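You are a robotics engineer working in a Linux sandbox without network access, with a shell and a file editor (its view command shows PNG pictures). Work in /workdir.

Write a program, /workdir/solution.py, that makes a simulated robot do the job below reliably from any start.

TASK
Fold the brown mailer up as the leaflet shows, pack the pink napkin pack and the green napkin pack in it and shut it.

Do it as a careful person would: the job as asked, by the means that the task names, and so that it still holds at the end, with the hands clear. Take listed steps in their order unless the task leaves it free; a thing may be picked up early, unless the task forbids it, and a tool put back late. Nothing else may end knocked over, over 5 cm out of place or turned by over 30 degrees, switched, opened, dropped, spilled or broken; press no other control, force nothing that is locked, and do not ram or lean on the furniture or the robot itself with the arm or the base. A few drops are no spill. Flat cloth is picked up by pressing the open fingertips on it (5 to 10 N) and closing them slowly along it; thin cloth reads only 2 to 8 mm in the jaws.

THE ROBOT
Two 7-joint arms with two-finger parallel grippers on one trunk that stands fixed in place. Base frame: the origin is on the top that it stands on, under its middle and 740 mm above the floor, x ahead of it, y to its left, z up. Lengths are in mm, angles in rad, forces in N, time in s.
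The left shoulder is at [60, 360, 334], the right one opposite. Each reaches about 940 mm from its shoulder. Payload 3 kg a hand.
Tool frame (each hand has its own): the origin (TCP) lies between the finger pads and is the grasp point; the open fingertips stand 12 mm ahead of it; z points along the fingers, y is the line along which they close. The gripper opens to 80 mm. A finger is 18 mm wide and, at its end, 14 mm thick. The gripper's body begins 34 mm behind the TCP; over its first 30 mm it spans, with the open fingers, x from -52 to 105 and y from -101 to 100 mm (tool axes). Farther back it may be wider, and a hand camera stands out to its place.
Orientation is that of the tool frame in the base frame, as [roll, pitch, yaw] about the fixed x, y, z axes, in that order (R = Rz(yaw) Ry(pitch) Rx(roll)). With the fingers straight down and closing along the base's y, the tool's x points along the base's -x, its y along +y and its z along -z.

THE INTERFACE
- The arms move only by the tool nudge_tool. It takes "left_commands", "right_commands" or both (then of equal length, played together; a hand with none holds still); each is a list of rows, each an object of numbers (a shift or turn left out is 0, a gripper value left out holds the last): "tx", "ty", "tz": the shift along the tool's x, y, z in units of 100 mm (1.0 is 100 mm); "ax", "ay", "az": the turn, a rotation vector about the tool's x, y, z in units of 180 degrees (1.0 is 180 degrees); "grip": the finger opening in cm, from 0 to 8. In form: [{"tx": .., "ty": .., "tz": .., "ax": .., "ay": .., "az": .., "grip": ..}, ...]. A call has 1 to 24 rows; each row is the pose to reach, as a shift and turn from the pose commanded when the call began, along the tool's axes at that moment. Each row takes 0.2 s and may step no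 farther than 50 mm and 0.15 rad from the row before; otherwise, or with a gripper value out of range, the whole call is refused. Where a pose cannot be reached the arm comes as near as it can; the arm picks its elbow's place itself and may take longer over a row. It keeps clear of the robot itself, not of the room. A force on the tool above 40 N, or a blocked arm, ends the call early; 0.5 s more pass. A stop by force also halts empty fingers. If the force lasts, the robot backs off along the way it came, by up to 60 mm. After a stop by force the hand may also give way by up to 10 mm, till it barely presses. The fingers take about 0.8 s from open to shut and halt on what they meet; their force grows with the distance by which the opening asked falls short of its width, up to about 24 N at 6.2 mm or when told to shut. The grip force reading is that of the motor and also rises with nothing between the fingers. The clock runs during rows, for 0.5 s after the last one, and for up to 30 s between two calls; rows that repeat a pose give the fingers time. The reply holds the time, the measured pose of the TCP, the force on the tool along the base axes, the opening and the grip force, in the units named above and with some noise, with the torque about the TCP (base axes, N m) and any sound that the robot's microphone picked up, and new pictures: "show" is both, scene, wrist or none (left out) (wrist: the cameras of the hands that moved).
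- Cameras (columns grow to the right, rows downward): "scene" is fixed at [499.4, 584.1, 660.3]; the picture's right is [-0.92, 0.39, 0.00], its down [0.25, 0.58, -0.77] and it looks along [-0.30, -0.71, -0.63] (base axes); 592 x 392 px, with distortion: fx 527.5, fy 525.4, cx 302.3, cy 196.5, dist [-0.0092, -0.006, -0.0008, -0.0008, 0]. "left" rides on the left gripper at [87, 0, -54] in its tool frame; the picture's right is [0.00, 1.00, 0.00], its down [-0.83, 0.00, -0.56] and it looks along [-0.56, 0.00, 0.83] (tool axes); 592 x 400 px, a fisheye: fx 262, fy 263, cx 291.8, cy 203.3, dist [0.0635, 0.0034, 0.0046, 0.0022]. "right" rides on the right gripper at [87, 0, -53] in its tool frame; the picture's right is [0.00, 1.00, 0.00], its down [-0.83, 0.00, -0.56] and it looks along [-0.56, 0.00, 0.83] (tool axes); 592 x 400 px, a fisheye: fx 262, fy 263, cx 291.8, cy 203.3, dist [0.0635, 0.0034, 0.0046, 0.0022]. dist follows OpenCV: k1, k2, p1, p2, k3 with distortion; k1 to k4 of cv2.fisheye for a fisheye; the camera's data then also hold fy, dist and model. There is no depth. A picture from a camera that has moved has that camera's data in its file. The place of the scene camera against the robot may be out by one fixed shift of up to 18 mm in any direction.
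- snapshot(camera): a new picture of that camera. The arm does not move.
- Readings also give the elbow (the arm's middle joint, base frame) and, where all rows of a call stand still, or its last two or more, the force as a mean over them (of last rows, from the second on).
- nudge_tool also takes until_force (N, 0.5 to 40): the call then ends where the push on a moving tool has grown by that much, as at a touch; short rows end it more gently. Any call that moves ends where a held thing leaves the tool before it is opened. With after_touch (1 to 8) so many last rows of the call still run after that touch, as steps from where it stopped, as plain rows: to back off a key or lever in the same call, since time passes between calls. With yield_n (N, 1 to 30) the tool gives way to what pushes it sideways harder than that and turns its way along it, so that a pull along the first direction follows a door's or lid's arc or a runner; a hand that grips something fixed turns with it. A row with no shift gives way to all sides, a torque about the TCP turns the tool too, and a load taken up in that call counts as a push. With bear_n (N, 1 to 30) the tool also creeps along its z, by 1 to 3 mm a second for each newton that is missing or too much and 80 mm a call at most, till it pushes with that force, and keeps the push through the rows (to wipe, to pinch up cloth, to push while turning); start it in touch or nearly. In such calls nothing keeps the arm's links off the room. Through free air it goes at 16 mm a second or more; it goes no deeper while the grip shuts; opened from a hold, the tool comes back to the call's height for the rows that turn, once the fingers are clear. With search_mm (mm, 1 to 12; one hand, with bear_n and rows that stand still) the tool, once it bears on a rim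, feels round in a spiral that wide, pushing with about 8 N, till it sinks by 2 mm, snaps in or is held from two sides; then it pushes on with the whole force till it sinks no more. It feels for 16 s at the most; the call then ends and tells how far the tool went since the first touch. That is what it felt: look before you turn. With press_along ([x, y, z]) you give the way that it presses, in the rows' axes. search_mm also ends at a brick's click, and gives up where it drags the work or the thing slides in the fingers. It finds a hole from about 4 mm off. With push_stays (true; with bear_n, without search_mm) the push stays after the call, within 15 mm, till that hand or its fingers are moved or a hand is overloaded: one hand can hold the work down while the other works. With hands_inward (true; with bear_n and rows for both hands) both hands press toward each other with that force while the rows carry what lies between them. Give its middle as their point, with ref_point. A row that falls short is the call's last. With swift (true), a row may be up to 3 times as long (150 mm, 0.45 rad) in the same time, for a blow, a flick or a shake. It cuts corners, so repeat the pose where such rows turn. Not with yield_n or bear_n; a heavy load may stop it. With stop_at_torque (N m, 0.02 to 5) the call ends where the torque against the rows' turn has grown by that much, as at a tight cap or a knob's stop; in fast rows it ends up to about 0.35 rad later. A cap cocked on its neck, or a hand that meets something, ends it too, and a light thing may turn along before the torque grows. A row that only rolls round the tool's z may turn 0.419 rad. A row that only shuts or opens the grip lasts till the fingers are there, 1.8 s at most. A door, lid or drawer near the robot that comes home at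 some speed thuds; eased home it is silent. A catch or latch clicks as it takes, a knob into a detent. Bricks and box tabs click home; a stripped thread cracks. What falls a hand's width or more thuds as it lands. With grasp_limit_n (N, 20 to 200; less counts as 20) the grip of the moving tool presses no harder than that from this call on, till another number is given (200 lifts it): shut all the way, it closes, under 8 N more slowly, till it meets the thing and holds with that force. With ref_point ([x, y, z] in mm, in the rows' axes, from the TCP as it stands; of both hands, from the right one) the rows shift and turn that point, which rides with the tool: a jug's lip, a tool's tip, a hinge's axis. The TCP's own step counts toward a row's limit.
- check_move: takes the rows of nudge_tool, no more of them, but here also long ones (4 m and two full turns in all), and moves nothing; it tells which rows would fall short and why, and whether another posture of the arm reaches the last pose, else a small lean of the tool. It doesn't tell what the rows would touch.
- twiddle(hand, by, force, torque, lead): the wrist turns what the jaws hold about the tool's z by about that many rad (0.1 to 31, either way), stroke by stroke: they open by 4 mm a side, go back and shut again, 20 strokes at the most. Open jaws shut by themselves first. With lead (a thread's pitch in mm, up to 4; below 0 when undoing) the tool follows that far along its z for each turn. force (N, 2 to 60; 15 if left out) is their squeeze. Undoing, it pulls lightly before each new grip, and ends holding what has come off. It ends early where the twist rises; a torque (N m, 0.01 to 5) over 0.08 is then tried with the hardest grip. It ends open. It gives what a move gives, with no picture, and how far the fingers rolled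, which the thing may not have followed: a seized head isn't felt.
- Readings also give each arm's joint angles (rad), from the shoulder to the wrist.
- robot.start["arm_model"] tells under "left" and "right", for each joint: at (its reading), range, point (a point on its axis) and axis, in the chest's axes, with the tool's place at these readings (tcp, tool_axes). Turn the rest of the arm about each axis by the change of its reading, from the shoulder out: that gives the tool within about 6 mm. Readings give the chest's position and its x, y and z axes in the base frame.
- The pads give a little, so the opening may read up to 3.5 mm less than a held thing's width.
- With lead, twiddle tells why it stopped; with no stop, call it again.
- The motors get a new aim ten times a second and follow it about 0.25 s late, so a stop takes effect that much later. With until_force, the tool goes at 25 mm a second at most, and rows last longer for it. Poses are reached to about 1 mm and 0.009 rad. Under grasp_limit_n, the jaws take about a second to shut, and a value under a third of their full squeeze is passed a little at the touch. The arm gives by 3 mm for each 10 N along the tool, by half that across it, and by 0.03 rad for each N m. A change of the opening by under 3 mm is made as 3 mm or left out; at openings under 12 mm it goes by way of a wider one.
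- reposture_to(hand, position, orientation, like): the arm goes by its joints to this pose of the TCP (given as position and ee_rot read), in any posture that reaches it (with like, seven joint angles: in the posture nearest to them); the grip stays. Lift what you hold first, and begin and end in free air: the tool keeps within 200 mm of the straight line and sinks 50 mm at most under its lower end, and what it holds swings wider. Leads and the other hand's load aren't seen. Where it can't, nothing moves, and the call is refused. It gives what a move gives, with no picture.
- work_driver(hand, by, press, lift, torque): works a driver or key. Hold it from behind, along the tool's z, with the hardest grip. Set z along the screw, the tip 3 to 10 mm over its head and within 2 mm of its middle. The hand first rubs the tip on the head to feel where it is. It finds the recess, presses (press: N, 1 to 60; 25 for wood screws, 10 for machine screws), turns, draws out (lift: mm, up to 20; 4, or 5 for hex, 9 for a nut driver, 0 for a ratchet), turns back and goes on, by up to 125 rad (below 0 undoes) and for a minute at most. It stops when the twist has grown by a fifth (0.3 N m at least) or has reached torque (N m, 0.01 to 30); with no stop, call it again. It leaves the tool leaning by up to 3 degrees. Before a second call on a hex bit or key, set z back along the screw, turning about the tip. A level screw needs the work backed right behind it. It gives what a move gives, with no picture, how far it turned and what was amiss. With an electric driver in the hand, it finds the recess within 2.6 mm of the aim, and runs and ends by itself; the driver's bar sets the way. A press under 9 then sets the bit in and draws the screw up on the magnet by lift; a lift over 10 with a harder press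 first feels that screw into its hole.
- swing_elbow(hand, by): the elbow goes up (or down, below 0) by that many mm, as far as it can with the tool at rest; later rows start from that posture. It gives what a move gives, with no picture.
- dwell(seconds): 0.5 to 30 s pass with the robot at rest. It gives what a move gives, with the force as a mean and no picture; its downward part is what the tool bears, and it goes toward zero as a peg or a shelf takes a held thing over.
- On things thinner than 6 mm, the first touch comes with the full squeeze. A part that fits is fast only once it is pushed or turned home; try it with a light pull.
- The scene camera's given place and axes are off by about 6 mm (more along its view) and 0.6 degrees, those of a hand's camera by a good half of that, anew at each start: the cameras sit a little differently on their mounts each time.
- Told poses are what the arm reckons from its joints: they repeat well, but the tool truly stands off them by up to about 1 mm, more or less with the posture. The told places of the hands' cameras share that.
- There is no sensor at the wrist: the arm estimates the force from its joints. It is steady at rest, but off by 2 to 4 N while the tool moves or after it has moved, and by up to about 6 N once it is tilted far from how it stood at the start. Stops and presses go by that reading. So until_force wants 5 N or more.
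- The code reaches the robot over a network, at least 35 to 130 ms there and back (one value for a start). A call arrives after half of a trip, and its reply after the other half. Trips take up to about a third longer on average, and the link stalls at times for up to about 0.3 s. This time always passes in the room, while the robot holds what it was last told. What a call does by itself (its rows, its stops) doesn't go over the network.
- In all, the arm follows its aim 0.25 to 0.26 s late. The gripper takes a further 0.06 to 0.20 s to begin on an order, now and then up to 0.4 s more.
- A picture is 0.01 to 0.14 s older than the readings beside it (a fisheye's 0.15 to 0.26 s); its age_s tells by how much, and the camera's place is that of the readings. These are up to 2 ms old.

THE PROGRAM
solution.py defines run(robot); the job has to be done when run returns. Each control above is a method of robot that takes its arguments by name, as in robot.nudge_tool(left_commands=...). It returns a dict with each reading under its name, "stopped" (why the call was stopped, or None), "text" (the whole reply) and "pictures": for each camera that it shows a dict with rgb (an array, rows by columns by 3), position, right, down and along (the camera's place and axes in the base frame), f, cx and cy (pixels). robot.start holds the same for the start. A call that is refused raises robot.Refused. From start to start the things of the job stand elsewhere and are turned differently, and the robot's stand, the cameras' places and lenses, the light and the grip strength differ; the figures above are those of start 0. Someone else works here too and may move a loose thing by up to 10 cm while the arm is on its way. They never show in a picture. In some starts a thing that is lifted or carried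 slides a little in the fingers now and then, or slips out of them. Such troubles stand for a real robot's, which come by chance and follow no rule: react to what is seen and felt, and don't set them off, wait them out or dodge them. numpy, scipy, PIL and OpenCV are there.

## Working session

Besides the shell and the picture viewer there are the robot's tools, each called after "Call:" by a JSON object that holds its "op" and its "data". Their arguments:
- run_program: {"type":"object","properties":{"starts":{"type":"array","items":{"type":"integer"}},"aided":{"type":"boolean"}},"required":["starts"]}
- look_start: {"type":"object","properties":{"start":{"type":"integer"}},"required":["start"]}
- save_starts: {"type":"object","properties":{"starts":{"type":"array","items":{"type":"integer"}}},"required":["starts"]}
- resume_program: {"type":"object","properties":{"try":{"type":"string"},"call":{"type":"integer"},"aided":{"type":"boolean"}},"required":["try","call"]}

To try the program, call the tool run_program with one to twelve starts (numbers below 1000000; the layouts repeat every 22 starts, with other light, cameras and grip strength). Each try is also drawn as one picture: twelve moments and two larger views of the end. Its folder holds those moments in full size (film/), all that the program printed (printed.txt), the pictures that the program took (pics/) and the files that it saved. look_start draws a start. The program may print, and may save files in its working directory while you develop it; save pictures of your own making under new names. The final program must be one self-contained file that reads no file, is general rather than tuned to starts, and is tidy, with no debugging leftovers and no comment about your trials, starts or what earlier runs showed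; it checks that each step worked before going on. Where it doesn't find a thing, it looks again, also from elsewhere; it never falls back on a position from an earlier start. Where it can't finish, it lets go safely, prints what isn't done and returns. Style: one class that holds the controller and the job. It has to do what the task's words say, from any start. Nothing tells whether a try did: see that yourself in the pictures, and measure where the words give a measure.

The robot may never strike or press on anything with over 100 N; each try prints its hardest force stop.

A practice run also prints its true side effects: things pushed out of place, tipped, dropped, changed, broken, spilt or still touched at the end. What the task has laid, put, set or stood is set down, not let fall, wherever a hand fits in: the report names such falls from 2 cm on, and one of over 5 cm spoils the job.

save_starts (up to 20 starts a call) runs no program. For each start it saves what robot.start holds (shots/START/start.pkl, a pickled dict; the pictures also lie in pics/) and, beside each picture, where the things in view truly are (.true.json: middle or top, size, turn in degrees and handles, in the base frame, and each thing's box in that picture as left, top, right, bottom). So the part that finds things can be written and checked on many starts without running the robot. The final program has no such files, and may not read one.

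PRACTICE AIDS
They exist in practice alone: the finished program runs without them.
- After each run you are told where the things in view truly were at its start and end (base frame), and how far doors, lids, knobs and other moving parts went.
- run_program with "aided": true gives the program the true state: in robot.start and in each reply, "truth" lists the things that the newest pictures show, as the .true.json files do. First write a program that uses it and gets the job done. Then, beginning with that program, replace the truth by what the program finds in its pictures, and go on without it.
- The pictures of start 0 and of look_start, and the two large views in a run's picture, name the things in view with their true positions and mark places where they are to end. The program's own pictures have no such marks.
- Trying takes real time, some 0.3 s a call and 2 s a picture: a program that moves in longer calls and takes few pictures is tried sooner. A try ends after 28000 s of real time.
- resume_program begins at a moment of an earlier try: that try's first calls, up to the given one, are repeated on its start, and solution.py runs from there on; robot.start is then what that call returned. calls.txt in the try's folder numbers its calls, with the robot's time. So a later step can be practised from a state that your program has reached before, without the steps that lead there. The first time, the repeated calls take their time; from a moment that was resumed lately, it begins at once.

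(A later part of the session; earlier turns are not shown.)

```bash
cd /workdir/dev; cat parts/3_move.py parts/5_strokes.py
```

```text
    # ---------------------------------------------------------------- moving

    def call(self, control, **arguments):
        reply = getattr(self.robot, control)(**arguments)
        self.reading.update(reply)
        return reply

    def measured(self, hand):
        turn = Rotation.from_euler("xyz", self.reading[f"{hand}_ee_rot"]).as_rotvec(degrees=True)
        return pose(self.reading[f"{hand}_position"], turn)

    def opening(self, hand):
        return self.reading[f"{hand}_gripper_width"]

    def wait(self, seconds):
        self.call("dwell", seconds=seconds)

    def move(self, hand, leg, step=40, turn=8, frame=None, **options):
        """Take the tool along a leg (of the mailer's frame, unless told), by such steps a row."""
        frame = lying(self.place) if frame is None else frame
        rows = [(self.aim[hand], None)]
        for aim, gap in leg:
            rows += [(part, gap) for part in between(rows[-1][0], frame @ aim, step, turn)]
        heard = ""
        for start in range(1, len(rows), 24):
            commands = [self.row(hand, *row) for row in rows[start:start + 24]]
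            reply = self.call("nudge_tool", **{f"{hand}_commands": commands}, **options)
            heard += str(reply.get("heard") or "")
            self.aim[hand] = rows[start:start + 24][-1][0]
            if reply["stopped"] or "bear_n" in options:
                self.aim[hand] = self.measured(hand)
            if reply["stopped"]:
                raise Setback(f"the {hand} hand was stopped: {reply['stopped']}")
        return heard

    def row(self, hand, aim, gap):
        change = np.linalg.inv(self.aim[hand]) @ aim
        turn = Rotation.from_matrix(change[:3, :3]).as_rotvec() / np.pi
        row = dict(zip(("tx", "ty", "tz", "ax", "ay", "az"), map(float, [*change[:3, 3] / 100, *turn])))
        return row if gap is None else {**row, "grip": float(gap) / 10}

    def grip(self, hand, gap, **options):
        return self.move(hand, [(self.aim[hand], gap)], frame=EYE, **options)

    def press(self, hand, force, rows=6):
        """Push along the fingers, and keep on pushing until this hand moves again."""
        self.move(hand, [(self.aim[hand], None)] * rows, frame=EYE, bear_n=force, push_stays=True)

    def route(self, hand, goal):
        """Postures that lead from the present one to goal, clear of everything."""
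        start = self.joints(hand)
        ends = self.as_right(hand, self.link_frames(np.array([start, goal]))[:, 8])
        lifted = [self.follow(hand, joints, pose((out, 0, up)) @ end, 6)[0]
                  for joints, end in zip((start, goal), ends) for out, up in grid((0, 80), (80, 160))]
        aloft = np.array([tipped((x, -SIDES[hand] * y, 340), 0, (-1, 0))
                          for x, y in grid((330, 480), (0, 250, 500))])
        high = np.vstack([self.posture(hand, aloft, 0), self.home_posture()])
        rolled = [np.append(joints[:6], roll) for joints in high for roll in (start[6], goal[6])]
        nodes = np.array([start, goal, *lifted, *rolled])
        boxes = self.pack_boxes() + ([] if self.place is None else self.card_boxes(lying(self.place)))
        other = self.balls(OTHER[hand], self.joints(OTHER[hand]))
        share = np.linspace(0, 1, 17)[:, None]

        def least_gap(first, second):
            joints = first + share * (second - first)
            balls = self.balls(hand, joints)
            gaps = np.array([self.clearance(joints, balls), self.ball_gaps(balls, other).min((-1, -2)),
                             self.box_gap(balls[:, OUTER], BALL_RADIUS[OUTER], boxes),
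                             (balls[:, HAND, 2] - BALL_RADIUS[HAND]).min(-1) - 10])
            return gaps

        allowed = np.minimum(least_gap(start, goal)[:, [0, -1]].min(1) - 2, AMPLE)[:, None]
        ways = [[0, *via, 1] for count in range(3) for via in itertools.permutations(range(2, len(nodes)), count)]
        ways.sort(key=lambda way: (np.abs(np.diff(nodes[way], axis=0)).max(1) + 0.8).sum())
        slack = {}
        for way in ways:
            for pair in zip(way, way[1:]):
                if pair not in slack:
                    slack[pair] = (least_gap(*nodes[list(pair)]) - allowed).min()
                if slack[pair] < 0:
                    break
            else:
                return nodes[way[1:]]
        raise Setback(f"the {hand} arm finds no free way")

    def take_posture(self, hand, joints, like=None):
        aim = self.as_right(hand, self.link_frames(joints)[8])
        reply = self.call("reposture_to", hand=hand, position=aim[:3, 3].tolist(),
                          orientation=Rotation.from_matrix(aim[:3, :3]).as_euler("xyz").tolist(),
                          like=(joints if like is None else like).tolist())
        self.aim[hand] = self.measured(hand) if reply["stopped"] else aim
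        if reply["stopped"]:
            raise Setback(f"the {hand} arm was stopped: {reply['stopped']}")

    def travel(self, hand, goal):
        """Go through free air to a posture."""
        if np.abs(goal - self.joints(hand)).max() < 0.03:
            return
        for joints in self.route(hand, goal):
            self.take_posture(hand, joints)
        error = self.joints(hand) - goal
        if np.abs(error).max() > 0.06:
            self.take_posture(hand, goal, goal - error)

    def rest(self, *hands):
        for hand in hands:
            self.travel(hand, self.home_posture())

    # ---------------------------------------------------------------- strokes

    @staticmethod
    def front_strokes(x, camera):
        """Pinch the front wall up a little; then take it between the fingers and fold it over."""
        def hand(y, z, lean, across, gap):
            return jaws((x, y, z), lean, (0, 1), camera, across), gap

        def at_wall(angle, lean, gap, radius=33):
            """The outer finger's tip lies on the wall's outside."""
            cos, sin = cos_sin(angle)
            return hand(-59 - radius * cos - 1.5 * sin, 1.5 + radius * sin - 1.5 * cos, lean, -max(gap, 3) / 2, gap)

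        touch = [hand(-26.5, 4.5, 0, 54, 80)]
        pinch = [hand(-26.5, 3, 0, 52, 72)]
        lift = [hand(-26.5, 3, lean, 14 + gap / 2, gap - 4) for lean, gap in ((8, 76), (16, 76), (24, 73), (32, 73))]
        loose = [hand(-26.5, 8, 32, 54, 80)]
        first = [shifted(touch, z=70), shifted(touch, z=6), touch, pinch, lift, loose + shifted(loose, y=-5, z=70)]
        under = [hand(-104, 10, -32, -20, 40)]
        seize = [at_wall(40, -32, 28, 40), at_wall(52, -32, 14), at_wall(58, -32, 0)]
        swing = [at_wall(angle, angle - 90, 0) for angle in range(66, 123, 8)]
        over = [at_wall(angle, 32, 16) for angle in (124, 130, 135, 139)]
        back = [at_wall(angle, lean, gap) for angle, lean, gap in ((122, 30, 16), (105, 15, 16), (90, 0, 16), (76, 0, 30))]
        second = [shifted(under, y=-22, z=70), shifted(under, y=-22) + under, seize, swing, over,
                  back + shifted(back, z=65)]
        return first, second

    @staticmethod
    def wall_hold(x, lean, camera=-1):
        """Take the front wall from above."""
        hold = [(tipped((x, -59, 25), lean, (camera, 0)), 0)]
        return [shifted(hold, y=-4, z=70, gap=36), shifted(hold, y=-4, gap=36), hold]

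    def back_hold(self, wall_x, base_x):
        """Tip the blank up by its front wall; then hold its base down."""
        above, down, hold = self.wall_hold(wall_x, 0)
        tilt = [(about((0, -59, 0), (9, 0, 0)) @ pose((0, 0, 1)) @ hold[0][0], 0)]
        base = [(tipped((base_x, -8, 4.5), 0, (0, -1)), 80)]
        return [above, down, hold, tilt, hold, down + above + shifted(base, z=90) + shifted(base, z=6), base]

    @staticmethod
    def back_stroke(x, camera):
        """Get under the tuck, and swing it, the lid and the back wall up and over."""
        def at_edge(angle, lean, gap, radius=224):
            """The tuck's edge lies on the outer pad."""
            cos, sin = cos_sin(angle)
            edge = jaws((x, 59 + radius * cos, 1.5 + radius * sin), lean, (0, 1), camera, gap / 2)
            return edge @ pose((0, 0, 17)), gap

        under = [at_edge(5.5, 35, 70, 225)]
        lift = [at_edge(angle, 35, gap) for angle, gap in ((12, 70), (20, 70), (28, 60), (36, 45), (44, 30), (52, 16))]
        seize = [at_edge(52, 35, 0)]
        upright = [at_edge(angle, 87 - angle, 0) for angle in (60, 68, 76, 84, 90)]
        over = [at_edge(angle, (90 - angle) * 0.85, 0, 223) for angle in range(97, 147, 7)]
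        back = over[-2::-1] + [at_edge(84, 5, 0)]
        return [shifted(under, y=30, z=60), shifted(under, y=30) + under, lift, seize + upright, over, back,
                shifted(back, gap=50), shifted(back, z=55, gap=50)]

    def side_hold(self, x, lean):
        """Hold the front wall at its far end, and tip the near side flap up."""
        above, down, hold = self.wall_hold(x, lean)
        tilt = [(about((-100, 0, 0), (0, -6.5, 0)) @ hold[0][0], 0)]
        return [above, down, hold, tilt, hold]

    @staticmethod
    def front_ear_stroke():
        def behind(angle):
            cos, sin = cos_sin(angle)
            off = 1.5 + 14 * abs(sin) + 8.75 * abs(cos)
            return tipped((94.8 + 36 * cos + off * sin, -59 + 36 * sin - off * cos, 32), 0, (0, -1)), 0

        start, back = [behind(-22)], [behind(angle) for angle in (130, 110, 90, 62)]
        return [shifted(start, z=55), start, [behind(angle) for angle in range(0, 151, 15)], back + shifted(back, z=55)]

    @staticmethod
    def swing_stroke(hinge, height, gap):
        """Fold a flap at the side of the lid or the back wall forward, turning the hand with it."""
        def behind(angle, radius=39):
            cos, sin = cos_sin(angle)
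            turned_cos, turned_sin = cos_sin(np.clip(angle, 0, 90))
            out, back = np.array([turned_cos, -turned_sin, 0]), np.array([turned_sin, turned_cos, 0])
            touch = np.array([hinge + radius * cos + 1.5 * sin, 62 - radius * sin + 1.5 * cos, height])
            corner = 8 * np.clip((angle - 90) / 15, 0, 1)
            return tipped(touch + (14 + gap / 2) * back + corner * out, np.interp(angle, (60, 90), (27, 17)), out[:2]), gap

        start, back = [behind(-25)], [behind(angle) for angle in (125, 105, 85, 62)]
        return [shifted(start, x=25, z=45), start, [behind(angle) for angle in range(0, 151, 15)],
                back + shifted(back, x=20, y=-20, z=50)]

    @staticmethod
    def roll_stroke(y=-8):
        """Raise the side flap, fold it over the ears and pinch its tabs into their slots."""
        def finger(x, z, lean, gap=0):
            """The outer corner of the leading finger."""
            return jaws((x, y, z), lean, (1, 0), 1, -14 - gap / 2), gap

        def flap(angle, lean):
            cos, sin = cos_sin(angle)
            radius = max(116 - angle / 5, 106)
            return finger(98.2 + radius * cos, 1.3 + radius * sin, lean)

        def over(angle, radius, lean, gap):
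            cos, sin = cos_sin(angle)
            return finger(95 + radius * cos + 1.5 * sin, 63 + radius * sin - 1.5 * cos, lean, gap)

        def pinch(gap, lean, ask):
            return jaws((99.9 + 18 * max(0, -cos_sin(lean)[1]), y, 24), lean, (1, 0), 1, gap / 2), ask

        under = [finger(214, 16, 28)]
        lift = [flap(angle, lean) for angle, lean in ((10, 29), (16, 30), (22, 30), (30, 30), (40, 30), (50, 28),
                                                      (60, 24), (70, 18), (80, 12), (90, 6))]
        fold = [over(*step) for step in ((105, 42, 0, 0), (120, 42, 0, 0), (135, 42, 0, 0), (150, 48, 0, 20),
                                         (165, 48, 0, 45), (178, 48, 0, 70))]
        down = [(jaws((x, y, z), 0, (1, 0), 1), gap) for x, z, gap in ((92, 45, 70), (92, 32, 70), (94.7, 26, 50))]
        squeeze = [pinch(*step) for step in ((30, -8, 30), (23, -8, 23), (20, 0, 17), (16, 5, 12), (12, 8, 6),
                                             (10, 4, 0), (9.5, 0, 0))]
        loose = shifted(squeeze, gap=50)
        return [shifted(under, x=25, z=60), shifted(under, x=25) + under, lift, fold, down, squeeze, loose,
                shifted(loose, z=70)]
```

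```bash
cd /workdir/dev; cat parts/6_job.py dbg.py x1.py
```

```text
    # ---------------------------------------------------------------- placing the mailer

    def stations(self, tasks):
        """Places and tasks, best first: roomy for the arms, and near to where the mailer lies."""
        places = np.vstack([self.place, grid(range(160, 520, 35), range(-400, 401, 50), range(-180, 180, 15))])
        way = np.hypot(*(places - self.place)[:, :2].T) + np.abs(wrap(places[:, 2] - self.place[2]))
        cost = way / 100 + 5 * (way > 0)
        found = []
        for task in tasks:
            bound = np.minimum(self.room(places) + 10, AMPLE)
            bound[0] = AMPLE
            hand, strokes, holds = task
            for arm, ways in [(OTHER[hand], holds)] * bool(holds) + [(hand, ways) for ways in strokes]:
                live = bound > 0
                ends = [[[way[index][-1] for index in (0, len(way) // 2)]] for way in ways]
                firsts = [self.sweep(arm, lying(places[live])[:, None] @ end[0][0][0], lying(places[live])[:, None])[0]
                          for end in ends]
                bound[live] = np.minimum(bound[live], np.max(firsts, (0, 2)))
            order = np.argsort(cost - bound)
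            order = order[bound[order] > 0]
            for start in range(0, len(order), 48):
                chunk = order[start:start + 48]
                if len(found) > 2 and bound[chunk[0]] - cost[chunk[0]] < found[2][0] + 2:
                    break
                value = np.minimum(self.plan(lying(places[chunk]), task)[0], bound[chunk])
                found += [(gap - cost[index], places[index], task) for gap, index in zip(value, chunk) if gap > 0]
                found.sort(key=lambda entry: -entry[0])
        return [entry[1:] for entry in found]

    def haul_plan(self, goal):
        """The best way to slide the mailer to goal by its front wall."""
        share = np.linspace(0, 1, 17)[:, None]
        routes = []
        turn = wrap(goal[2] - self.place[2])
        for swing in {turn, turn - 360 * np.sign(turn) * (abs(turn) > 110)}:
            straight = self.place + share * np.append(goal[:2] - self.place[:2], swing)
            routes += [straight + np.sin(np.pi * share) ** 0.7 * (*bow, 0)
                       for bow in grid((0, -50, 50, 110, 170), (0, -90, 90, -180, 180))]
        routes = np.array(routes)
        room = self.room(routes)
        room = (room - np.minimum(room[:, [0, -1]].min(1, keepdims=True) - 15, 0)).min(1) + 5
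        length = np.linalg.norm(np.diff(routes, axis=1), axis=-1).sum(1)
        keep = np.argsort(length / 60 - np.minimum(room, AMPLE))[:16]
        frames, best = lying(routes[keep]), (-999,)
        for hand, x, camera in itertools.product(HANDS, (-55, 55), (-1, 1)):
            stroke = self.wall_hold(x, 0, camera)
            above, hold = stroke[0][0][0], stroke[-1][0][0]
            paths = np.concatenate([frames[:, :1] @ above, frames @ hold, frames[:, -1:] @ above], 1)
            least, first, swept = self.sweep(hand, paths, frames[:, [0, *range(len(share)), -1]])
            least = np.minimum(least, self.apart(swept, self.balls(OTHER[hand], self.home_posture())).min(-1))
            gap = np.minimum(np.minimum(least, room[keep, None]), AMPLE)
            score = gap - length[keep, None] / 60 - np.abs(SWIVELS)
            route, swivel = np.unravel_index(score.argmax(), score.shape)
            if gap[route, swivel] > 0 and score[route, swivel] > best[0]:
                best = (score[route, swivel], hand, stroke, first[route, swivel], routes[keep[route]])
        return best[1:]

    def take_wall(self, hand, stroke, joints):
        above, down, hold = stroke[:3]
        self.travel(hand, joints)
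        self.move(hand, above + down, step=25)
        self.move(hand, hold, step=2)
        self.grip(hand, 0)
        if not 0.2 < self.opening(hand) < 7:
            raise Setback("the front wall is not between the fingers")

    def leave_wall(self, hand, stroke):
        self.move(hand, shifted(stroke[2], gap=36), step=10)
        self.move(hand, stroke[0], step=25)

    def haul(self, hand, stroke, joints, route):
        self.rest(OTHER[hand])
        self.take_wall(hand, stroke, joints)
        self.move(hand, [(frame @ stroke[2][0][0], 0) for frame in lying(route)], step=16, turn=4.5, frame=EYE)
        self.place = route[-1]
        self.leave_wall(hand, stroke)

    def prepare(self, tasks):
        """Bring the mailer to where one of the tasks can be done; give its hand and choices."""
        for _ in range(3):
            for place, task in self.stations(tasks)[:8]:
                if np.array_equal(place, self.place):
                    return task[0], self.plan(lying(place)[None], task)[1]
                haul = self.haul_plan(place)
                if haul:
                    self.haul(*haul)
                    self.find_mailer()
                    gap, choices = self.plan(lying(self.place)[None], task)
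                    if gap[0] > 0:
                        return task[0], choices
                    break
        raise Setback("there is no place where the arms can do the next step")

    # ---------------------------------------------------------------- folding

    def raise_front(self):
        ways = [self.front_strokes(x, camera) for x in (-35, 35, -70, 70) for camera in (1, -1)]
        frame = lying(self.place)[None]
        plans = [(self.plan(frame, (hand, list(zip(*ways)), [])), hand) for hand in HANDS]
        (gap, (_, (first, first_joints), (second, second_joints))), hand = max(plans, key=lambda plan: plan[0][0])
        if gap[0] < 0:
            raise Setback("no arm reaches the front wall")
        self.rest(OTHER[hand])
        above, near, touch, pinch, lift, away = first
        self.travel(hand, first_joints)
        self.move(hand, above + near, step=25)
        self.move(hand, touch, step=2)
        self.press(hand, 18)
        self.move(hand, pinch * 4, bear_n=18)
        self.move(hand, lift, turn=2.7, bear_n=18)
        self.wait(3)
        self.move(hand, away, step=15)
        self.angles["front wall"] = 24
        self.find_mailer()
        above, under, seize, swing, over, away = second
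        self.travel(hand, second_joints)
        self.move(hand, above + under, step=12)
        self.move(hand, seize, step=3)
        self.grip(hand, 0)
        self.move(hand, swing, turn=4)
        self.move(hand, over, step=1.5)
        self.wait(4)
        self.move(hand, away, step=12)
        self.angles["front wall"] = 83

    def raise_back(self):
        tasks = [(hand, [[mirrored(self.back_stroke(x, camera), side) for x in (20, 50) for camera in (1, -1)]],
                  [mirrored(self.back_hold(-50, x), side) for x in (-45, -100)])
                 for hand in HANDS for side in (SIDES[hand],)]
        hand, ((hold, hold_joints), (stroke, joints)) = self.prepare(tasks)
        holder = OTHER[hand]
        above, under, lift, upright, over, back, loose, away = stroke
        tilt, lower, change, base = hold[3:]
        self.rest(hand)
        self.take_wall(holder, hold, hold_joints)
        self.travel(hand, joints)
        self.move(holder, tilt, step=3, turn=2)
        self.move(hand, above + under, step=12)
        self.move(holder, lower, step=3, turn=2)
        self.grip(holder, 36)
        self.move(holder, change, step=25)
        self.move(holder, base, step=2)
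        self.press(holder, 22)
        self.move(hand, lift, step=12)
        self.move(hand, upright[:1] * 4, step=3)
        self.move(hand, upright, step=12)
        self.angles["back wall"] = 83
        self.move(holder, shifted(base, z=12) + shifted(base, y=-10, z=110), step=20)
        self.rest(holder)
        self.move(hand, over, step=12)
        self.wait(4)
        self.move(hand, back, step=20)
        self.move(hand, loose)
        self.move(hand, away, step=20)

    def side_task(self, side, strokes):
        sign = SIDES[side]
        return (side, [[mirrored(way, sign) for way in ways] for ways in strokes],
                [mirrored(self.side_hold(-70, lean), sign) for lean in (0, 22)])

    def fold_flap(self, hand, stroke, joints):
        above, start, fold, away = stroke
        self.travel(hand, joints)
        self.move(hand, above + start, step=15)
        self.move(hand, fold, step=8, turn=6)
        self.wait(4)
        self.move(hand, away, step=15)

    def fold_side(self, sides):
        strokes = [[self.front_ear_stroke()], [self.swing_stroke(94.8, 22, gap) for gap in (80, 30)], [self.roll_stroke()]]
        hand, ((hold, hold_joints), front, back, (roll, joints)) = self.prepare(
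            [self.side_task(side, strokes) for side in sides])
        holder = OTHER[hand]
        self.rest(hand)
        self.take_wall(holder, hold, hold_joints)
        self.press(holder, 20)
        self.fold_flap(hand, *front)
        self.angles[f"{hand} front ear"] = 88
        self.fold_flap(hand, *back)
        self.angles[f"{hand} back ear"] = 88
        above, under, lift, fold, down, squeeze, loose, away = roll
        self.travel(hand, joints)
        self.move(holder, hold[3], step=3, turn=2)
        self.move(hand, above + under, step=12)
        self.move(holder, hold[4], step=3, turn=2)
        self.press(holder, 15)
        self.move(hand, lift, step=9)
        self.move(hand, fold, step=5)
        self.move(hand, down, step=4)
        heard = ""
        for aim in squeeze:
            heard += self.move(hand, [aim] * 3, step=1.2, turn=2)
        print(heard)
        self.move(hand, loose)
        self.move(hand, away, step=20)
        self.angles.update({f"{hand} {name}": 90 for name in ("outer wall", "wall top", "inner wall")})
        self.leave_wall(holder, hold)
        return hand



import pickle, glob, time, copy, sys
np.set_printoptions(precision=1, suppress=True, linewidth=200)
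TNAME={n:'brown mailer '+n.replace('tuck','tuck flap').replace('wing','lid wing') for n in PANELS if n!='base'}
EDGES=[415,392,405,298,448,390,392,408,298,335,340,398,298,392,350,402,298,438,455,650,650,358]
LAY=[(261,-123),(234,10),(218,119),(165,172),(282,36),(220,10),(270,-132),(247,45),(116,182),(161,62),(187,-137),(277,-81),(151,169),(255,24),(145,-165),(204,-94),(119,187),(320,0),(273,-32),(14,196),(57,-189),(153,-26)]
def short(n): return ''.join(w[0] for w in n.split())+('d' if n=='lid' else '')
class Dev(MailerJob):
    VERB=1; AIDED=True
    def __init__(s,robot):
        super().__init__(robot); s.mock=type(robot).__name__=='Mock'; s.truth={}; s.log=[]; s.note(robot.start); s.n=0
        if s.mock:
            for h in HANDS: T=np.eye(4); T[:3,3],T[:3,:3]=robot.cmd[h]; s.aim[h]=T
            if getattr(robot,'state',None): s.__dict__.update(robot.state)
        elif robot.start['time_s']>0:
            for f in sorted(glob.glob('/workdir/runs/*/state.pkl'))[::-1]:
                old=pickle.load(open(f,'rb')); k=[i for i,r in enumerate(old) if r['key']==(robot.start['time_s'],list(robot.start['left_position']),list(robot.start['right_position']))]
                if k: s.log=old[:k[-1]+1]; s.__dict__.update(copy.deepcopy(old[k[-1]]['state'])); print('state from',f); break
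    def state(s): return copy.deepcopy({k:v for k,v in s.__dict__.items() if k not in('robot','reading','log','mock')})
    def mark(s,tag=None):
        if tag: print('== %s: call %d t%.0f cpu%.0f'%(tag,s.n,s.reading['time_s'],time.process_time()))
        if s.mock:
            if tag: s.robot.dump('/workdir/dev/ck/%s.pkl'%tag,s.state())
            return
        s.log.append(dict(key=(s.reading['time_s'],list(s.reading['left_position']),list(s.reading['right_position'])),state=s.state(),reading={k:v for k,v in s.reading.items() if k not in('pictures','arm_model','text')}))
        if tag: s.flush()
    def flush(s):
        if not s.mock: pickle.dump(s.log,open('state.pkl','wb'))
    def note(s,r):
        for t in r.get('truth') or []: s.truth[t['name']]=t
    def call(s,control,**a):
        r=super().call(control,**a); s.note(r); s.n+=1; return r
    def true_place(s): m=s.truth['brown mailer']; return np.array([*m['centre'][:2],m['yaw']],float)
    def true_angles(s): return {n:s.truth[t]['now'] for n,t in TNAME.items() if t in s.truth}
    def rep(s,tag,h=None):
        if 'brown mailer' not in s.truth or s.place is None: return
        M=lying(s.place); p=s.true_place(); A=s.true_angles(); d=M[:2,:2].T@(p-s.place)[:2]; ch={n:v for n,v in A.items() if abs(v-getattr(s,'shown',{}).get(n,0))>1.4}; s.shown={**getattr(s,'shown',{}),**ch}
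        o='%d %s M%+.0f%+.0f%+.0f'%(s.n,tag,*d,wrap(p[2]-s.place[2]))+(' tilt%d'%s.truth['brown mailer']['tilt'] if s.truth['brown mailer']['tilt'] else '')+' '+' '.join('%s=%.0f'%(short(n),v) for n,v in ch.items())
        if h: o+=' |%s F%.0f,%.0f,%.0f w%.1f'%(h[0],*(M[:3,:3].T@s.reading[h+'_contact_force']),s.opening(h)); e=distance(s.aim[h],s.measured(h)); o+=' e%.0f'%e[0] if e[0]>1.5 else ''
        if s.mock and s.VERB>1: o+=' '+str(s.robot.touched()).replace("'",'')
        print(o)
    def move(s,hand,leg,*a,**k):
        f=sys._getframe(1); tag=[n for n,v in f.f_locals.items() if v is leg]; tag=tag[0] if tag else f.f_code.co_name
        try: r=super().move(hand,leg,*a,**k)
        finally:
            s.mark()
            if s.VERB: s.rep(tag,hand)
        if r: print('   heard',r)
        return r
    def wait(s,t): super().wait(t); s.mark()
    def take_posture(s,hand,joints,like=None):
        super().take_posture(hand,joints,like); s.mark(); e=np.abs(s.joints(hand)-joints).max()
        if e>.06 and s.VERB>1: print('   posture',hand,'off %.2f'%e,like is not None)
    def haul(s,hand,stroke,joints,route): print('haul',hand,route[0],route[8],route[-1]); super().haul(hand,stroke,joints,route)
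    def prepare(s,tasks):
        h,c=super().prepare(tasks); print('prepared',h,s.place,'swivels',[round(float(x[1][2]),1) for x in c if x[0]],'gap %.0f'%max(s.plan(lying(s.place)[None],t)[0][0] for t in tasks)); return h,c
    def snap(s,c='scene'):
        if s.mock: s.robot.frames.append(s.robot.render())
        else: s.call('snapshot',camera=c); s.mark()
class Aided(Dev):
    def survey(s):
        s.place=s.true_place(); s.lay=int(np.argmin(np.linalg.norm(np.array(LAY)-s.place[:2],axis=1))); e=EDGES[s.lay]
        s.table=np.array([(1,0,e),(-1,0,760-e),(0,1,650),(0,-1,650)],float)
        s.furniture=[{19:(EYE,(370,-122,0),(563,298,265)),20:(EYE,(370,-521,0),(563,-101,265))}.get(s.lay,(EYE,(-330,-300,0),(-130,300,265)))]
        for c in COLOURS:
            t=s.truth.get(c+' napkin pack')
            if t: s.packs[c]=np.array([*t['centre'][:2],t['yaw']],float)
    def find_mailer(s):
        if not s.mock: s.snap()
        s.place=s.true_place(); s.angles.update(s.true_angles()); s.mark()
def run(robot):
    j=Aided(robot); j.VERB=2
    try:
        j.survey(); j.raise_front(); j.find_mailer(); j.mark('F')
    finally: j.flush()
```

```bash
cd /workdir/dev; cat mock.py
```

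```text
"""Own stand-in for the robot: floating compliant hands + card physics, kinematic arms for clearances."""
import numpy as np, mujoco, pickle, json, cv2, copy
from scipy.spatial.transform import Rotation as Rot
from scipy.spatial import ConvexHull
import kin
from kin import fk, ik, logR, box, cyl
def mir(P): return [(-x,y) for x,y in P]
def sym(P): return P+mir(P)[::-1]
def rect(x0,x1,y0,y1): return [(x0,y0),(x1,y0),(x1,y1),(x0,y1)]
EAR=[(94.8,61.5),(145,61.5),(148,64.5),(148,98),(124,112),(94.8,114)]
WING=[(86,121),(98,125),(113,136),(126,152),(134.5,168),(134.5,206),(86,224)]
def panels():
    P={'base':(None,None,None,rect(-98.2,98.2,-59,59)),
     'front wall':('base',(0,-59),(-1,0),rect(-94.8,94.8,-117.5,-59)),
     'back wall':('base',(0,59),(1,0),rect(-94.8,94.8,59,117.7)),
     'lid':('back wall',(0,117.7),(1,0),rect(-86,86,117.7,232.3)),
     'tuck flap':('lid',(0,232.3),(1,0),sym([(80.5,232.3),(80.5,264),(75,278),(61,284)]))}
    for s,n in ((1,'right'),(-1,'left')):
        f=lambda Q:[(s*x,y) for x,y in Q]
        P[n+' front ear']=('front wall',(s*94.8,-88),(0,-s),f([(x,-y) for x,y in EAR]))
        P[n+' back ear']=('back wall',(s*94.8,88),(0,-s),f(EAR))
        P[n+' outer wall']=('base',(s*98.2,0),(0,-s),f(rect(98.2,157.3,-59.3,59.3)))
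        P[n+' wall top']=(n+' outer wall',(s*157.3,0),(0,-s),f(rect(157.3,164.2,-55,55)))
        P[n+' inner wall']=(n+' wall top',(s*164.2,0),(0,-s),f([(164.2,-55),(219.5,-52.5),(219.5,52.5),(164.2,55)]))
        P[n+' lid wing']=('lid',(s*86,175),(0,-s),f(WING))
    return P
PAN=panels()
PAR=dict(k=0.0062,yld=13.,fr=0.0,dens=0.5,mu_t=.4,mu_c=.4,mu_f=1.0,soft=1,tau=2.)   # k: Nm/rad per mm of crease
def fm(a): return ' '.join('%.6g'%x for x in np.ravel(a))
def build(par):
    meshes=[]
    def mesh(P):
        meshes.append('<mesh name="m%d" vertex="%s"/>'%(len(meshes),fm(np.array(P)/1000))); return 'm%d'%(len(meshes)-1)
    def body(n,org):
        pa,pv,ax,poly=PAN[n]; o=np.array([*(pv or (0,0)),1.5]); poly=np.array(poly,float)
        s='<body name="%s" pos="%s">'%(n,fm((o-org)/1000))
        if pa:
            L=np.ptp(poly@np.array(ax,float))
            s+='<joint name="%s" axis="%g %g 0" stiffness="%g" damping="%g" armature="3e-5" frictionloss="%g" solimpfriction="0.99 0.999 0.001" solreffriction="0.004 1"/>'%(n,*ax,par['k']*L,par['k']*L*.02,par['fr']*L)
        else: s+='<freejoint name="base"/>'
        V=np.array([[x,y,z] for x,y in poly for z in (0,3)])-o
        if len(poly)==4 and len(set(poly[:,0]))==2 and len(set(poly[:,1]))==2:
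            g='type="box" pos="%s" size="%s"'%(fm(V.mean(0)/1000),fm(np.ptp(V,axis=0)/2000))
        else: g='type="mesh" mesh="%s"'%mesh(V)
        s+='<geom name="%s" %s density="%g" friction="%g" contype="1" conaffinity="7"/>'%(n,g,par['dens']/.003,par['mu_c'])
        B=lambda x0,x1,y0,y1:'<geom name="%s %g %g" type="box" pos="%s" size="%s" density="%g" friction="%g" contype="1" conaffinity="7"/>'%(n,x0,y0,fm((np.array([x0+x1,y0+y1,3])/2-o)/1000),fm(np.abs([x1-x0,y1-y0,3])/2000),par['dens']/.003,par['mu_c'])
        if n=='base':
            s=s.replace('size="0.0982','size="0.0895')
            for k in (1,-1): s+=B(k*94,k*98.2,-59,59)+''.join(B(k*89.5,k*94,*y) for y in ((-59,-43),(-18.5,18.5),(43,59)))
        if 'inner' in n:
            k=np.sign(pv[0]); s+=B(k*219.5,k*224.2,20,41)+B(k*219.5,k*224.2,-41,-20)
        return s+''.join(body(c,o) for c in PAN if PAN[c][0]==n)+'</body>'
    W=body('base',np.zeros(3)); A='';E=''
    for n in ('pink','green'):
        W+='<body name="%s"><freejoint name="%s"/><geom name="%s" type="box" size=".0525 .026 .008" mass=".03" friction=".5" contype="1" conaffinity="7"/></body>'%(n,n,n)
    for h in ('left','right'):
        W+='<body name="%s_aim" mocap="true"><site name="%s_aim"/></body>'%(h,h)
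        W+='<body name="%s_hand" gravcomp="1"><freejoint name="%s"/><inertial pos="0 0 0" mass="3" diaginertia=".03 .03 .03"/><site name="%s"/>'%(h,h,h)
        for i,P in enumerate(kin.HAND): W+='<geom name="%s_%s" type="mesh" mesh="%s" contype="2" conaffinity="4" friction=".5"/>'%(h,['palm','block','cam','stalk'][i],mesh(P))
        for k in (1,-1):
            W+='<body name="%s_f%d" gravcomp="1"><inertial pos="0 0 0" mass=".1" diaginertia="1e-5 1e-5 1e-5"/><joint name="%s_f%d" type="slide" axis="0 %d 0" range="0 .04" damping="150" solreflimit=".004 1" solimplimit=".99 .999 .001"/>'%(h,k,h,k,k)
            W+='<geom name="%s_f%d" type="mesh" mesh="%s" contype="2" conaffinity="4" friction="%g" priority="1"/></body>'%(h,k,mesh(kin.FINGER*[1,k,1]),par['mu_f'])
            A+='<position name="%s_f%d" joint="%s_f%d" kp="7800" forcerange="-24 24"/>'%(h,k,h,k)
        W+='</body>'; E+='<joint joint1="%s_f1" joint2="%s_f-1" solref=".004 1" solimp=".99 .999 .001"/>'%(h,h)
        for i,(k,b) in enumerate([(6700,280),(6700,280),(3300,200),(33,2),(33,2),(33,2)]):
            A+='<position site="%s" refsite="%s_aim" gear="%s" kp="%g" kv="%g"/>'%(h,h,fm(np.eye(6)[i]),k,b)
        for i in kin.LINK:
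            W+='<body name="%s_l%d" mocap="true">'%(h,i)+''.join('<geom name="%s_l%d_%d" type="mesh" mesh="%s" contype="0" conaffinity="0"/>'%(h,i,j,mesh(P*([1,-1,1] if h=='left' else 1))) for j,P in enumerate(kin.LINK[i]))+'</body>'
    for i,P in enumerate([cyl([0,0,0],[0,0,1],46,3,75),box((-100,55),(-30,30),(80,105)),cyl([0,0,0],[0,0,1],20,75,900)]):
        W+='<geom name="post%d" type="mesh" mesh="%s" contype="0" conaffinity="0"/>'%(i,mesh(P))
    W+='<body name="table" mocap="true"><geom name="table" type="box" size=".38 .7 .015" friction="%g" contype="4" conaffinity="3"/></body>'%par['mu_t']
    return '''<mujoco><compiler angle="radian"/><option timestep=".002" integrator="implicitfast" cone="elliptic" impratio="10"><flag multiccd="enable"/></option>
    <default><geom solref=".01 1" solimp=".98 .999 .0005"/></default><asset>%s</asset><worldbody>%s</worldbody><equality>%s</equality><actuator>%s</actuator></mujoco>'''%(''.join(meshes),W,E,A)
def quat(R): return Rot.from_matrix(R).as_quat(scalar_first=True)
EDGE=dict(zip(range(22),[415,392,405,298,448,390,392,408,298,335,340,398,298,392,350,402,298,438,455,650,650,358]))
class Refused(Exception): pass
class Mock:
    Refused=Refused
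    def __init__(s,start,par=None,pose=None,edge=None,warn=12):
        s.par={**PAR,**(par or {})}; s.m=m=mujoco.MjModel.from_xml_string(build(s.par)); s.d=d=mujoco.MjData(m); s.warn=warn
        a=m.joint('base').dofadr[0]; m.dof_armature[a:a+6]=[.3,.3,.3,.002,.002,.002]; m.dof_damping[a:a+6]=[2,2,2,.01,.01,.01]; mujoco.mj_setConst(m,d)
        st=pickle.load(open(f'/workdir/shots/{start}/start.pkl','rb'))
        T={t['name']:t for k in (start%22,start%22+22) for t in json.load(open(f'/workdir/shots/{k}/pics/000_scene.true.json'))['things']}
        for n,k in (('base','brown mailer'),('pink','pink napkin pack'),('green','green napkin pack')):
            c,y=list(T[k]['centre']),T[k]['yaw']
            if n=='base':
                c[2]=1.5
                if pose is not None: c[:2],y=pose[:2],pose[2]
            d.joint(n).qpos=[*np.array(c)/1000,*quat(Rot.from_euler('z',y,degrees=True).as_matrix())]
        d.mocap_pos[m.body('table').mocapid[0]]=[((edge or EDGE[start%22])-380)/1000,0,-.015]
        s.q={};s.cmd={};s.grip={}
        for h in ('left','right'):
            s.q[h]=np.array(st[h+'_joint angles']); F=fk(h,s.q[h])[8]; s.cmd[h]=(F[:3,3],F[:3,:3]); s.grip[h]=80
            d.joint(h).qpos=[*F[:3,3]/1000,*quat(F[:3,:3])]; s.aim(h,*s.cmd[h])
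            for k in (1,-1): d.joint(f'{h}_f{k}').qpos=.04; d.actuator(f'{h}_f{k}').ctrl=.04
            s.links(h)
        s.names=[n for n in PAN if n!='base']; s.adr=np.array([m.joint(n).qposadr[0] for n in s.names]); s.vadr=np.array([m.joint(n).dofadr[0] for n in s.names])
        s.rest=np.zeros(len(s.names))
        gid=lambda p:[i for i in range(m.ngeom) if m.geom(i).name.startswith(p)]
        arm={h:[i for i in gid(h+'_') ] for h in ('left','right')}; nm=lambda i:m.geom(i).name
        s.pairs=[(a,b) for a in arm['left'] for b in arm['right'] if not('_l0' in nm(a) and '_l0' in nm(b))]
        card=[m.geom(n).id for n in PAN]
        for h in arm:
            for a in arm[h]:
                n=nm(a)[len(h):]
                if n[:3] in('_l0','_l1','_l2'): continue
                s.pairs+=[(a,b) for b in gid('post')]
                if n[:2]!='_f': s.pairs.append((a,m.geom('table').id))
                if n[:3] not in ('_l3','_l4'): s.pairs+=[(a,b) for b in gid(h+'_l0')+gid(h+'_l1')+gid(h+'_l2')]
                if n[:2]=='_l': s.pairs+=[(a,b) for b in card]
        s.pairs=np.array(s.pairs)
        s.bore={}; s.locked=set(); s.frames=[]; s.log={}; s.touch={}; s.low={}; s.ncall=0; s.faces={}
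        mujoco.mj_forward(m,d); s.start={**s.reply(None),'pictures':st['pictures'],'arm_model':st['arm_model']}
    def load(s,run,t):
        import glob
        st={};T={}
        for r in pickle.load(open(glob.glob(f'/workdir/runs/{run}*')[0]+'/log.pkl','rb')):
            if r.get('time_s',0)<=t+.01: st.update(r); T.update({x['name']:x for x in r.get('truth',[])})
        d=s.d
        for n,k in (('base','brown mailer'),('pink','pink napkin pack'),('green','green napkin pack')):
            if k in T: d.joint(n).qpos=[*np.array(T[k]['centre'][:2])/1000,.0015 if n=='base' else T[k]['centre'][2]/1000,*quat(Rot.from_euler('z',T[k]['yaw'],degrees=True).as_matrix())]
        for i,n in enumerate(s.names): d.qpos[s.adr[i]]=s.rest[i]=np.radians(T.get('brown mailer '+n,{}).get('now',0))
        for h in s.q:
            s.q[h]=np.array(st[h+'_joint angles']); p=np.array(st[h+'_position']); R=Rot.from_euler('xyz',st[h+'_ee_rot']).as_matrix(); s.cmd[h]=(p,R); s.grip[h]=g=st[h+'_gripper_width']
            d.joint(h).qpos=[*p/1000,*quat(R)]; s.aim(h,p,R); s.links(h)
            for k in (1,-1): d.joint(f'{h}_f{k}').qpos=g/2000; d.actuator(f'{h}_f{k}').ctrl=g/2000
        for h,c in st.get('cmd',{}).items(): s.cmd[h]=c; s.aim(h,*c)
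        s.plastic(); mujoco.mj_forward(s.m,d); s.start={**s.start,**s.reply(None)}
    def aim(s,h,p,R):
        i=s.m.body(h+'_aim').mocapid[0]; s.d.mocap_pos[i]=p/1000; mujoco.mju_mat2Quat(s.d.mocap_quat[i],np.ascontiguousarray(R).ravel())
    def links(s,h):
        for i,F in enumerate(fk(h,s.q[h])[:8]):
            k=s.m.body(f'{h}_l{i}').mocapid[0]; s.d.mocap_pos[k]=F[:3,3]/1000; mujoco.mju_mat2Quat(s.d.mocap_quat[k],np.ascontiguousarray(F[:3,:3]).ravel())
    def force(s,h):
        b=s.d.body(h+'_hand'); i=s.m.body(h+'_aim').mocapid[0]; R=b.xmat.reshape(3,3); v=s.d.joint(h).qvel[:3]
        return R@(np.array([6700,6700,3300])*(R.T@(b.xpos-s.d.mocap_pos[i]))+np.array([280,280,200])*(R.T@v))
    def plastic(s):
        q=s.d.qpos[s.adr]; y=np.radians(s.par['yld']); w=np.maximum(y,.405*np.abs(q))
        s.rest+=(np.clip(s.rest,q-w,q+w)-s.rest)*.01/s.par['tau']
        e=s.rest-q
        if s.par['soft']: e=e*y/np.maximum(y,np.abs(s.rest)*.68)
        s.m.qpos_spring[s.adr]=q+np.clip(e,-y,y)
    def clear(s):
        m,d=s.m,s.d; a,b=s.pairs.T
        near=np.linalg.norm(d.geom_xpos[a]-d.geom_xpos[b],axis=1)-m.geom_rbound[a]-m.geom_rbound[b]<s.warn/1000
        for i,j in s.pairs[near]:
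            x=mujoco.mj_geomDistance(m,d,i,j,s.warn/1000+.001,None)*1000
            if x<s.warn and x!=0:
                k=m.geom(i).name+'|'+m.geom(j).name
                if k.endswith('table') and x>s.warn/3: continue
                s.log[k]=min(s.log.get(k,99),round(x))
        f=np.zeros(6)
        for i,c in enumerate(d.contact[:d.ncon]):
            n=[m.geom(c.geom1).name,m.geom(c.geom2).name]
            if any('_' in x for x in n):
                mujoco.mj_contactForce(m,d,i,f); k='|'.join(sorted(x.replace('_f-1','_f').replace('_f1','_f') for x in n)); s.touch[k]=max(s.touch.get(k,0),round(f[0],1))
    def dump(s,f,state=None): pickle.dump(dict(state=state,bore=s.bore,qpos=s.d.qpos.copy(),ctrl=s.d.ctrl.copy(),mp=s.d.mocap_pos.copy(),mq=s.d.mocap_quat.copy(),rest=s.rest.copy(),q=dict(s.q),cmd=dict(s.cmd),grip=dict(s.grip)),open(f,'wb'))
    def restore(s,f):
        o=pickle.load(open(f,'rb')); d=s.d; d.qpos[:]=o['qpos']; d.qvel[:]=0; d.ctrl[:]=o['ctrl']; d.mocap_pos[:]=o['mp']; d.mocap_quat[:]=o['mq']; s.rest=o['rest']; s.q=o['q']; s.cmd=o['cmd']; s.grip=o['grip']; s.state=o['state']; s.bore=o['bore']
        s.plastic(); mujoco.mj_forward(s.m,d); s.start={**s.start,**s.reply(None)}
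    def advance(s,A,B,T=.2,until=None,f0=None):
        n=max(1,int(round(T/.01))); W={h:logR(A[h][1].T@B[h][1]) for h in B}
        for k in range(1,n+1):
            for h in B: s.aim(h,A[h][0]+(B[h][0]-A[h][0])*k/n,A[h][1]@cv2.Rodrigues(W[h]*k/n)[0])
            mujoco.mj_step(s.m,s.d,5); s.plastic()
            for h in B:
                F=s.force(h)
                if np.linalg.norm(F)>40 or (until and np.linalg.norm(F-f0[h])>until): return 'stopped (%s hand): force %.0f N'%(h,np.linalg.norm(F))
    def solve(s,h,p,R):
        s.q[h],e,r=ik(h,s.q[h],p,R); s.links(h)
        if e>1 or r>.01: s.log[h+' short']=max(s.log.get(h+' short',0),round(e+r*200))
        mg=np.minimum(s.q[h]-kin.LO,kin.HI-s.q[h]); j=mg.argmin()
        if mg[j]<.02: s.log[f'{h} q{j+1}']=round(s.q[h][j],2)
    def nudge_tool(s,left_commands=None,right_commands=None,show=None,until_force=None,bear_n=None,**kw):
        C={h:c for h,c in (('left',left_commands),('right',right_commands)) if c}; base={**s.cmd,**{h:v for h,v in s.bore.items() if h in C}}; [s.bore.pop(h,0) for h in C]; stop=None; f0={h:s.force(h) for h in C}
        creep=0
        n=len(next(iter(C.values()))); assert n<=24
        for i in range(n):
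            B={};T=.2
            for h,c in C.items():
                r=c[i]; p,R=base[h]; B[h]=(p+R@np.array([r.get(k,0) for k in ('tx','ty','tz')])*100,R@cv2.Rodrigues(np.array([r.get(k,0) for k in ('ax','ay','az')],float)*np.pi)[0])
                dd=np.linalg.norm(B[h][0]+creep*B[h][1][:,2]-s.cmd[h][0]); w=logR(s.cmd[h][1].T@B[h][1])
                if dd>50.01 or (np.linalg.norm(w)>.1501 and (np.linalg.norm(w[:2])>1e-3 or abs(w[2])>.419)): raise Refused('row too long')
                if until_force: T=max(T,dd/25)
                if 'grip' in r:
                    if abs(r['grip']*10-s.grip[h])>1 and dd<.01 and np.linalg.norm(w)<1e-4: T=.9
                    s.grip[h]=r['grip']*10
                    for k in (1,-1): s.d.actuator(f'{h}_f{k}').ctrl=s.grip[h]/2000-(.003 if s.grip[h]==0 else 0)
                if bear_n:
                    z=B[h][1][:,2]; creep+=np.clip((bear_n+s.force(h)@z)*.2,-3,3); B[h]=(B[h][0]+z*creep,B[h][1])
                s.solve(h,*B[h])
            stop=s.advance(s.cmd,B,T,until_force,f0); s.clear()
            if stop:
                for h in C: b=s.d.body(h+'_hand'); s.cmd[h]=(b.xpos*1000,b.xmat.reshape(3,3).copy()); s.aim(h,*s.cmd[h])
                break
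            s.cmd.update(B)
        s.idle(.5)
        if bear_n: b=s.d.body(h+'_hand'); s.bore[h]=(b.xpos*1000,b.xmat.reshape(3,3).copy())
        return s.reply(stop,show)
    def idle(s,T):
        for k in range(int(T/.01)): mujoco.mj_step(s.m,s.d,5); s.plastic()
    def dwell(s,seconds): s.idle(min(seconds,8)); return s.reply(None)
    def snapshot(s,camera): return s.reply(None)
    def reposture_to(s,hand,position,orientation,like=None):
        h=hand; p=np.array(position,float); R=Rot.from_euler('xyz',orientation).as_matrix(); q0=s.q[h]; q1,e,r=ik(h,q0 if like is None else like,p,R,200)
        s.bore.pop(h,0)
        if e>1: raise Refused('no posture')
        n=int(np.abs(q1-q0).max()/.12)+1
        for k in range(1,n+1):
            s.q[h]=q0+(q1-q0)*k/n; F=fk(h,s.q[h])[8]; B={h:(F[:3,3],F[:3,:3])}; s.links(h); s.advance(s.cmd,B); s.clear(); s.cmd.update(B)
        s.idle(.5); return s.reply(None)
    def reply(s,stop,show=None):
        d=s.d; r=dict(stopped=stop,text='',time_s=round(d.time,1),pictures={}); s.ncall+=1
        for h in s.q:
            b=d.body(h+'_hand'); r[h+'_position']=list(b.xpos*1000); r[h+'_ee_rot']=list(Rot.from_matrix(b.xmat.reshape(3,3)).as_euler('xyz'))
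            r[h+'_contact_force']=list(np.round(s.force(h),1)); r[h+'_gripper_width']=round(d.joint(h+'_f1').qpos[0]*2000,1); r[h+'_joint angles']=[round(float(x),3) for x in s.q[h]]
            r[h+'_grip_force']=round(-d.actuator(h+'_f1').force[0],1); r[h+'_elbow']=list(fk(h,s.q[h])[4][:3,3])
        T=[]
        for n,k in (('base','brown mailer'),('pink','pink napkin pack'),('green','green napkin pack')):
            R=d.body(n).xmat.reshape(3,3); T.append(dict(name=k,centre=list(np.round(d.body(n).xpos*1000,1)),yaw=round(np.degrees(np.arctan2(R[1,0],R[0,0])),1),tilt=round(np.degrees(np.arccos(min(1,R[2,2]))))))
        r['truth']=T+[dict(name='brown mailer '+n,now=round(np.degrees(d.qpos[a]),1)) for n,a in zip(s.names,s.adr)]
        if s.log: print('      !!',{k:float(v) for k,v in s.log.items()}); s.log={}
        if show: s.frames.append(s.render())
        return r
    def touched(s):
        t={k:float(v) for k,v in s.touch.items() if v>0}; s.touch={}; return t
    def render(s,views=((200,35),(-90,89.9)),size=440,span=620,arms=True):
        m,d=s.m,s.d; c=d.body('base').xpos*1000+[0,0,60]; R=d.body('base').xmat.reshape(3,3); yaw=np.arctan2(R[1,0],R[0,0]); out=[]
        for az,el in views:
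            a,e=np.radians(az)+yaw,np.radians(el); w=np.array([np.cos(a)*np.cos(e),np.sin(a)*np.cos(e),np.sin(e)]); u=np.array([-np.sin(a),np.cos(a),0]); v=np.cross(u,w); B=np.array([u,v,w])
            im=np.full((size,size,3),235,np.uint8); zb=np.full((size,size),-1e9); wire=[]; Y,X=np.mgrid[:size,:size]
                n=m.geom(g).name
                if g not in s.faces:
                    V=box(*[(-x,x) for x in m.geom_size[g]]) if m.geom_type[g]==6 else m.mesh_vert[m.mesh_vertadr[m.geom_dataid[g]]:][:m.mesh_vertnum[m.geom_dataid[g]]].astype(float)
                    H=ConvexHull(V); s.faces[g]=(V*1000,H.simplices,H.equations[:,:3])
                V,S,N=s.faces[g]; G=d.geom_xmat[g].reshape(3,3); P=(V@G.T+d.geom_xpos[g]*1000-c)@B.T*size/span+[size/2,size/2,0]; N=N@G.T@B.T
                if '_l' in n or n.startswith('post'):
                    if arms: wire.append((cv2.convexHull(P[:,:2].astype(np.int32)),(200,0,0) if 'left_' in n else (0,0,200) if 'right_' in n else (0,0,0)))
                    continue
                col=np.array((190,150,120) if n=='table' else (255,200,200) if 'left_' in n else (200,200,255) if 'right_' in n else (180,120,255) if n=='pink' else (80,200,80) if n=='green' else (60,120,200) if 'ear' in n or 'wing' in n else (120,200,230) if 'inner' in n or 'tuck' in n else (90,160,210))
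                for t,nn in zip(S,N):
                    if nn[2]<1e-3: continue
                    T=P[t]; x0,y0=np.clip(T[:,:2].min(0).astype(int),0,size); x1,y1=np.clip(T[:,:2].max(0).astype(int)+2,0,size)
                    if x1<=x0 or y1<=y0: continue
                    k=np.zeros((y1-y0,x1-x0),np.uint8); cv2.fillConvexPoly(k,np.round((T[:,:2]-[x0,y0])*16).astype(np.int32),1,shift=4)
                    z=np.clip(T[0,2]-(nn[0]*(X[y0:y1,x0:x1]-T[0,0])+nn[1]*(Y[y0:y1,x0:x1]-T[0,1]))/nn[2],T[:,2].min(),T[:,2].max()); k=(k>0)&(z>zb[y0:y1,x0:x1])
                    zb[y0:y1,x0:x1][k]=z[k]; im[y0:y1,x0:x1][k]=col*(.55+.45*abs(nn@[.4,-.5,.77]))
            for hh,col in wire: cv2.polylines(im,[hh],True,col,1)
            cv2.putText(im,'%d t%.0f'%(s.ncall,d.time),(4,14),0,.5,(0,0,0),1); out.append(im)
        return np.hstack(out)
    def film(s,f='/workdir/v/s.png',n=2):
        F=list(s.frames)
        if not F: return
        while len(F)%n: F.append(F[0]*0)
        cv2.imwrite(f,np.vstack([np.hstack(F[i:i+n]) for i in range(0,len(F),n)]))
if __name__=='__main__':
    import sys,time
    t=time.time(); r=Mock(int(sys.argv[1])); ns={}
    if len(sys.argv)>2: r.restore('/workdir/dev/ck/%s.pkl'%sys.argv[2])
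    exec(compile(open('/workdir/solution.py').read(),'/workdir/solution.py','exec'),ns)
    try: ns['run'](r)
    finally: r.frames.append(r.render()); r.film()
    print('real',time.time()-t)
```

```bash
cd /workdir; ls runs; ls v | head -100; ls shots/0 shots/0/pics; cat shots/0/pics/000_scene.true.json | head -c 3500
```

```text
003_start19
004_start20
005_start18
006_start18
007_start18
009_start18
010_start18
011_start18
012_start18
013_start18
014_start18
015_start18
016_start18
017_start18
018_start18
019_start18
020_start18
021_start18
022_start18
023_start18
024_start1
024_start18
024_start4
a.png
b.png
m0.png
m1.png
s.png
shots/0:
pics
start.pkl

shots/0/pics:
000_left.json
000_left.png
000_left.true.json
000_right.json
000_right.png
000_right.true.json
000_scene.json
000_scene.png
000_scene.true.json
{"time_s": 0.0, "things": [{"name": "brown mailer", "centre": [261.0, -123.0, 2.0], "size": [196.0, 118.0, 3.0], "yaw": 129.0, "tilt": 0, "foot_top_z": [0.0, 3.0], "box": [201, 180, 326, 253]}, {"name": "pink napkin pack", "centre": [261.0, -488.0, 8.0], "size": [105.0, 52.0, 16.0], "yaw": -128.0, "tilt": 0, "foot_top_z": [0.0, 16.0], "box": [190, 101, 228, 131]}, {"name": "brown mailer inside", "top": [258.0, -126.0, 3.0], "size": [152.0, 91.0], "yaw": 129.0}, {"name": "green napkin pack", "centre": [152.0, 217.0, 8.0], "size": [105.0, 52.0, 16.0], "yaw": -92.0, "tilt": 0, "foot_top_z": [0.0, 16.0], "box": [383, 301, 451, 372]}, {"name": "brown mailer left front ear", "centre": [405.0, -163.0, 2.0], "handles": [[415.0, -182.0, 2.0]], "moves": "turns", "axis": [-0.78, -0.63, 0.0], "pivot": [390.0, -141.0, 2.0], "now": -0.0, "shut_open": [90.0, 0.0], "box": [165, 207, 201, 235]}, {"name": "brown mailer front wall", "centre": [330.0, -68.0, 2.0], "moves": "turns",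 "axis": [0.63, -0.78, 0.0], "pivot": [307.0, -86.0, 2.0], "now": 0.0, "shut_open": [90.0, 0.0], "box": [182, 215, 294, 275]}, {"name": "brown mailer left wall top", "centre": [362.0, -249.0, 2.0], "moves": "turns", "axis": [-0.78, -0.63, 0.0], "pivot": [360.0, -246.0, 2.0], "now": 0.0, "shut_open": [90.0, 0.0], "box": [174, 172, 211, 204]}, {"name": "brown mailer left outer wall", "centre": [342.0, -223.0, 2.0], "moves": "turns", "axis": [-0.78, -0.63, 0.0], "pivot": [323.0, -200.0, 2.0], "now": -0.0, "shut_open": [90.0, 0.0], "box": [174, 171, 237, 216]}, {"name": "brown mailer left inner wall", "centre": [382.0, -274.0, 2.0], "handles": [[396.0, -290.0, 2.0]], "moves": "turns", "axis": [-0.78, -0.63, 0.0], "pivot": [364.0, -251.0, 2.0], "now": 0.0, "shut_open": [90.0, 0.0], "box": [151, 164, 208, 203]}, {"name": "brown mailer right front ear", "centre": [253.0, 26.0, 2.0], "handles": [[237.0, 39.0, 2.0]], "moves": "turns", "axis": [0.78, 0.63, 0.0], "pivot": [271.0, 7.0, 2.0], "now": -0.0, "shut_open": [90.0, 0.0], "box": [277, 253, 321, 280]}]}
```

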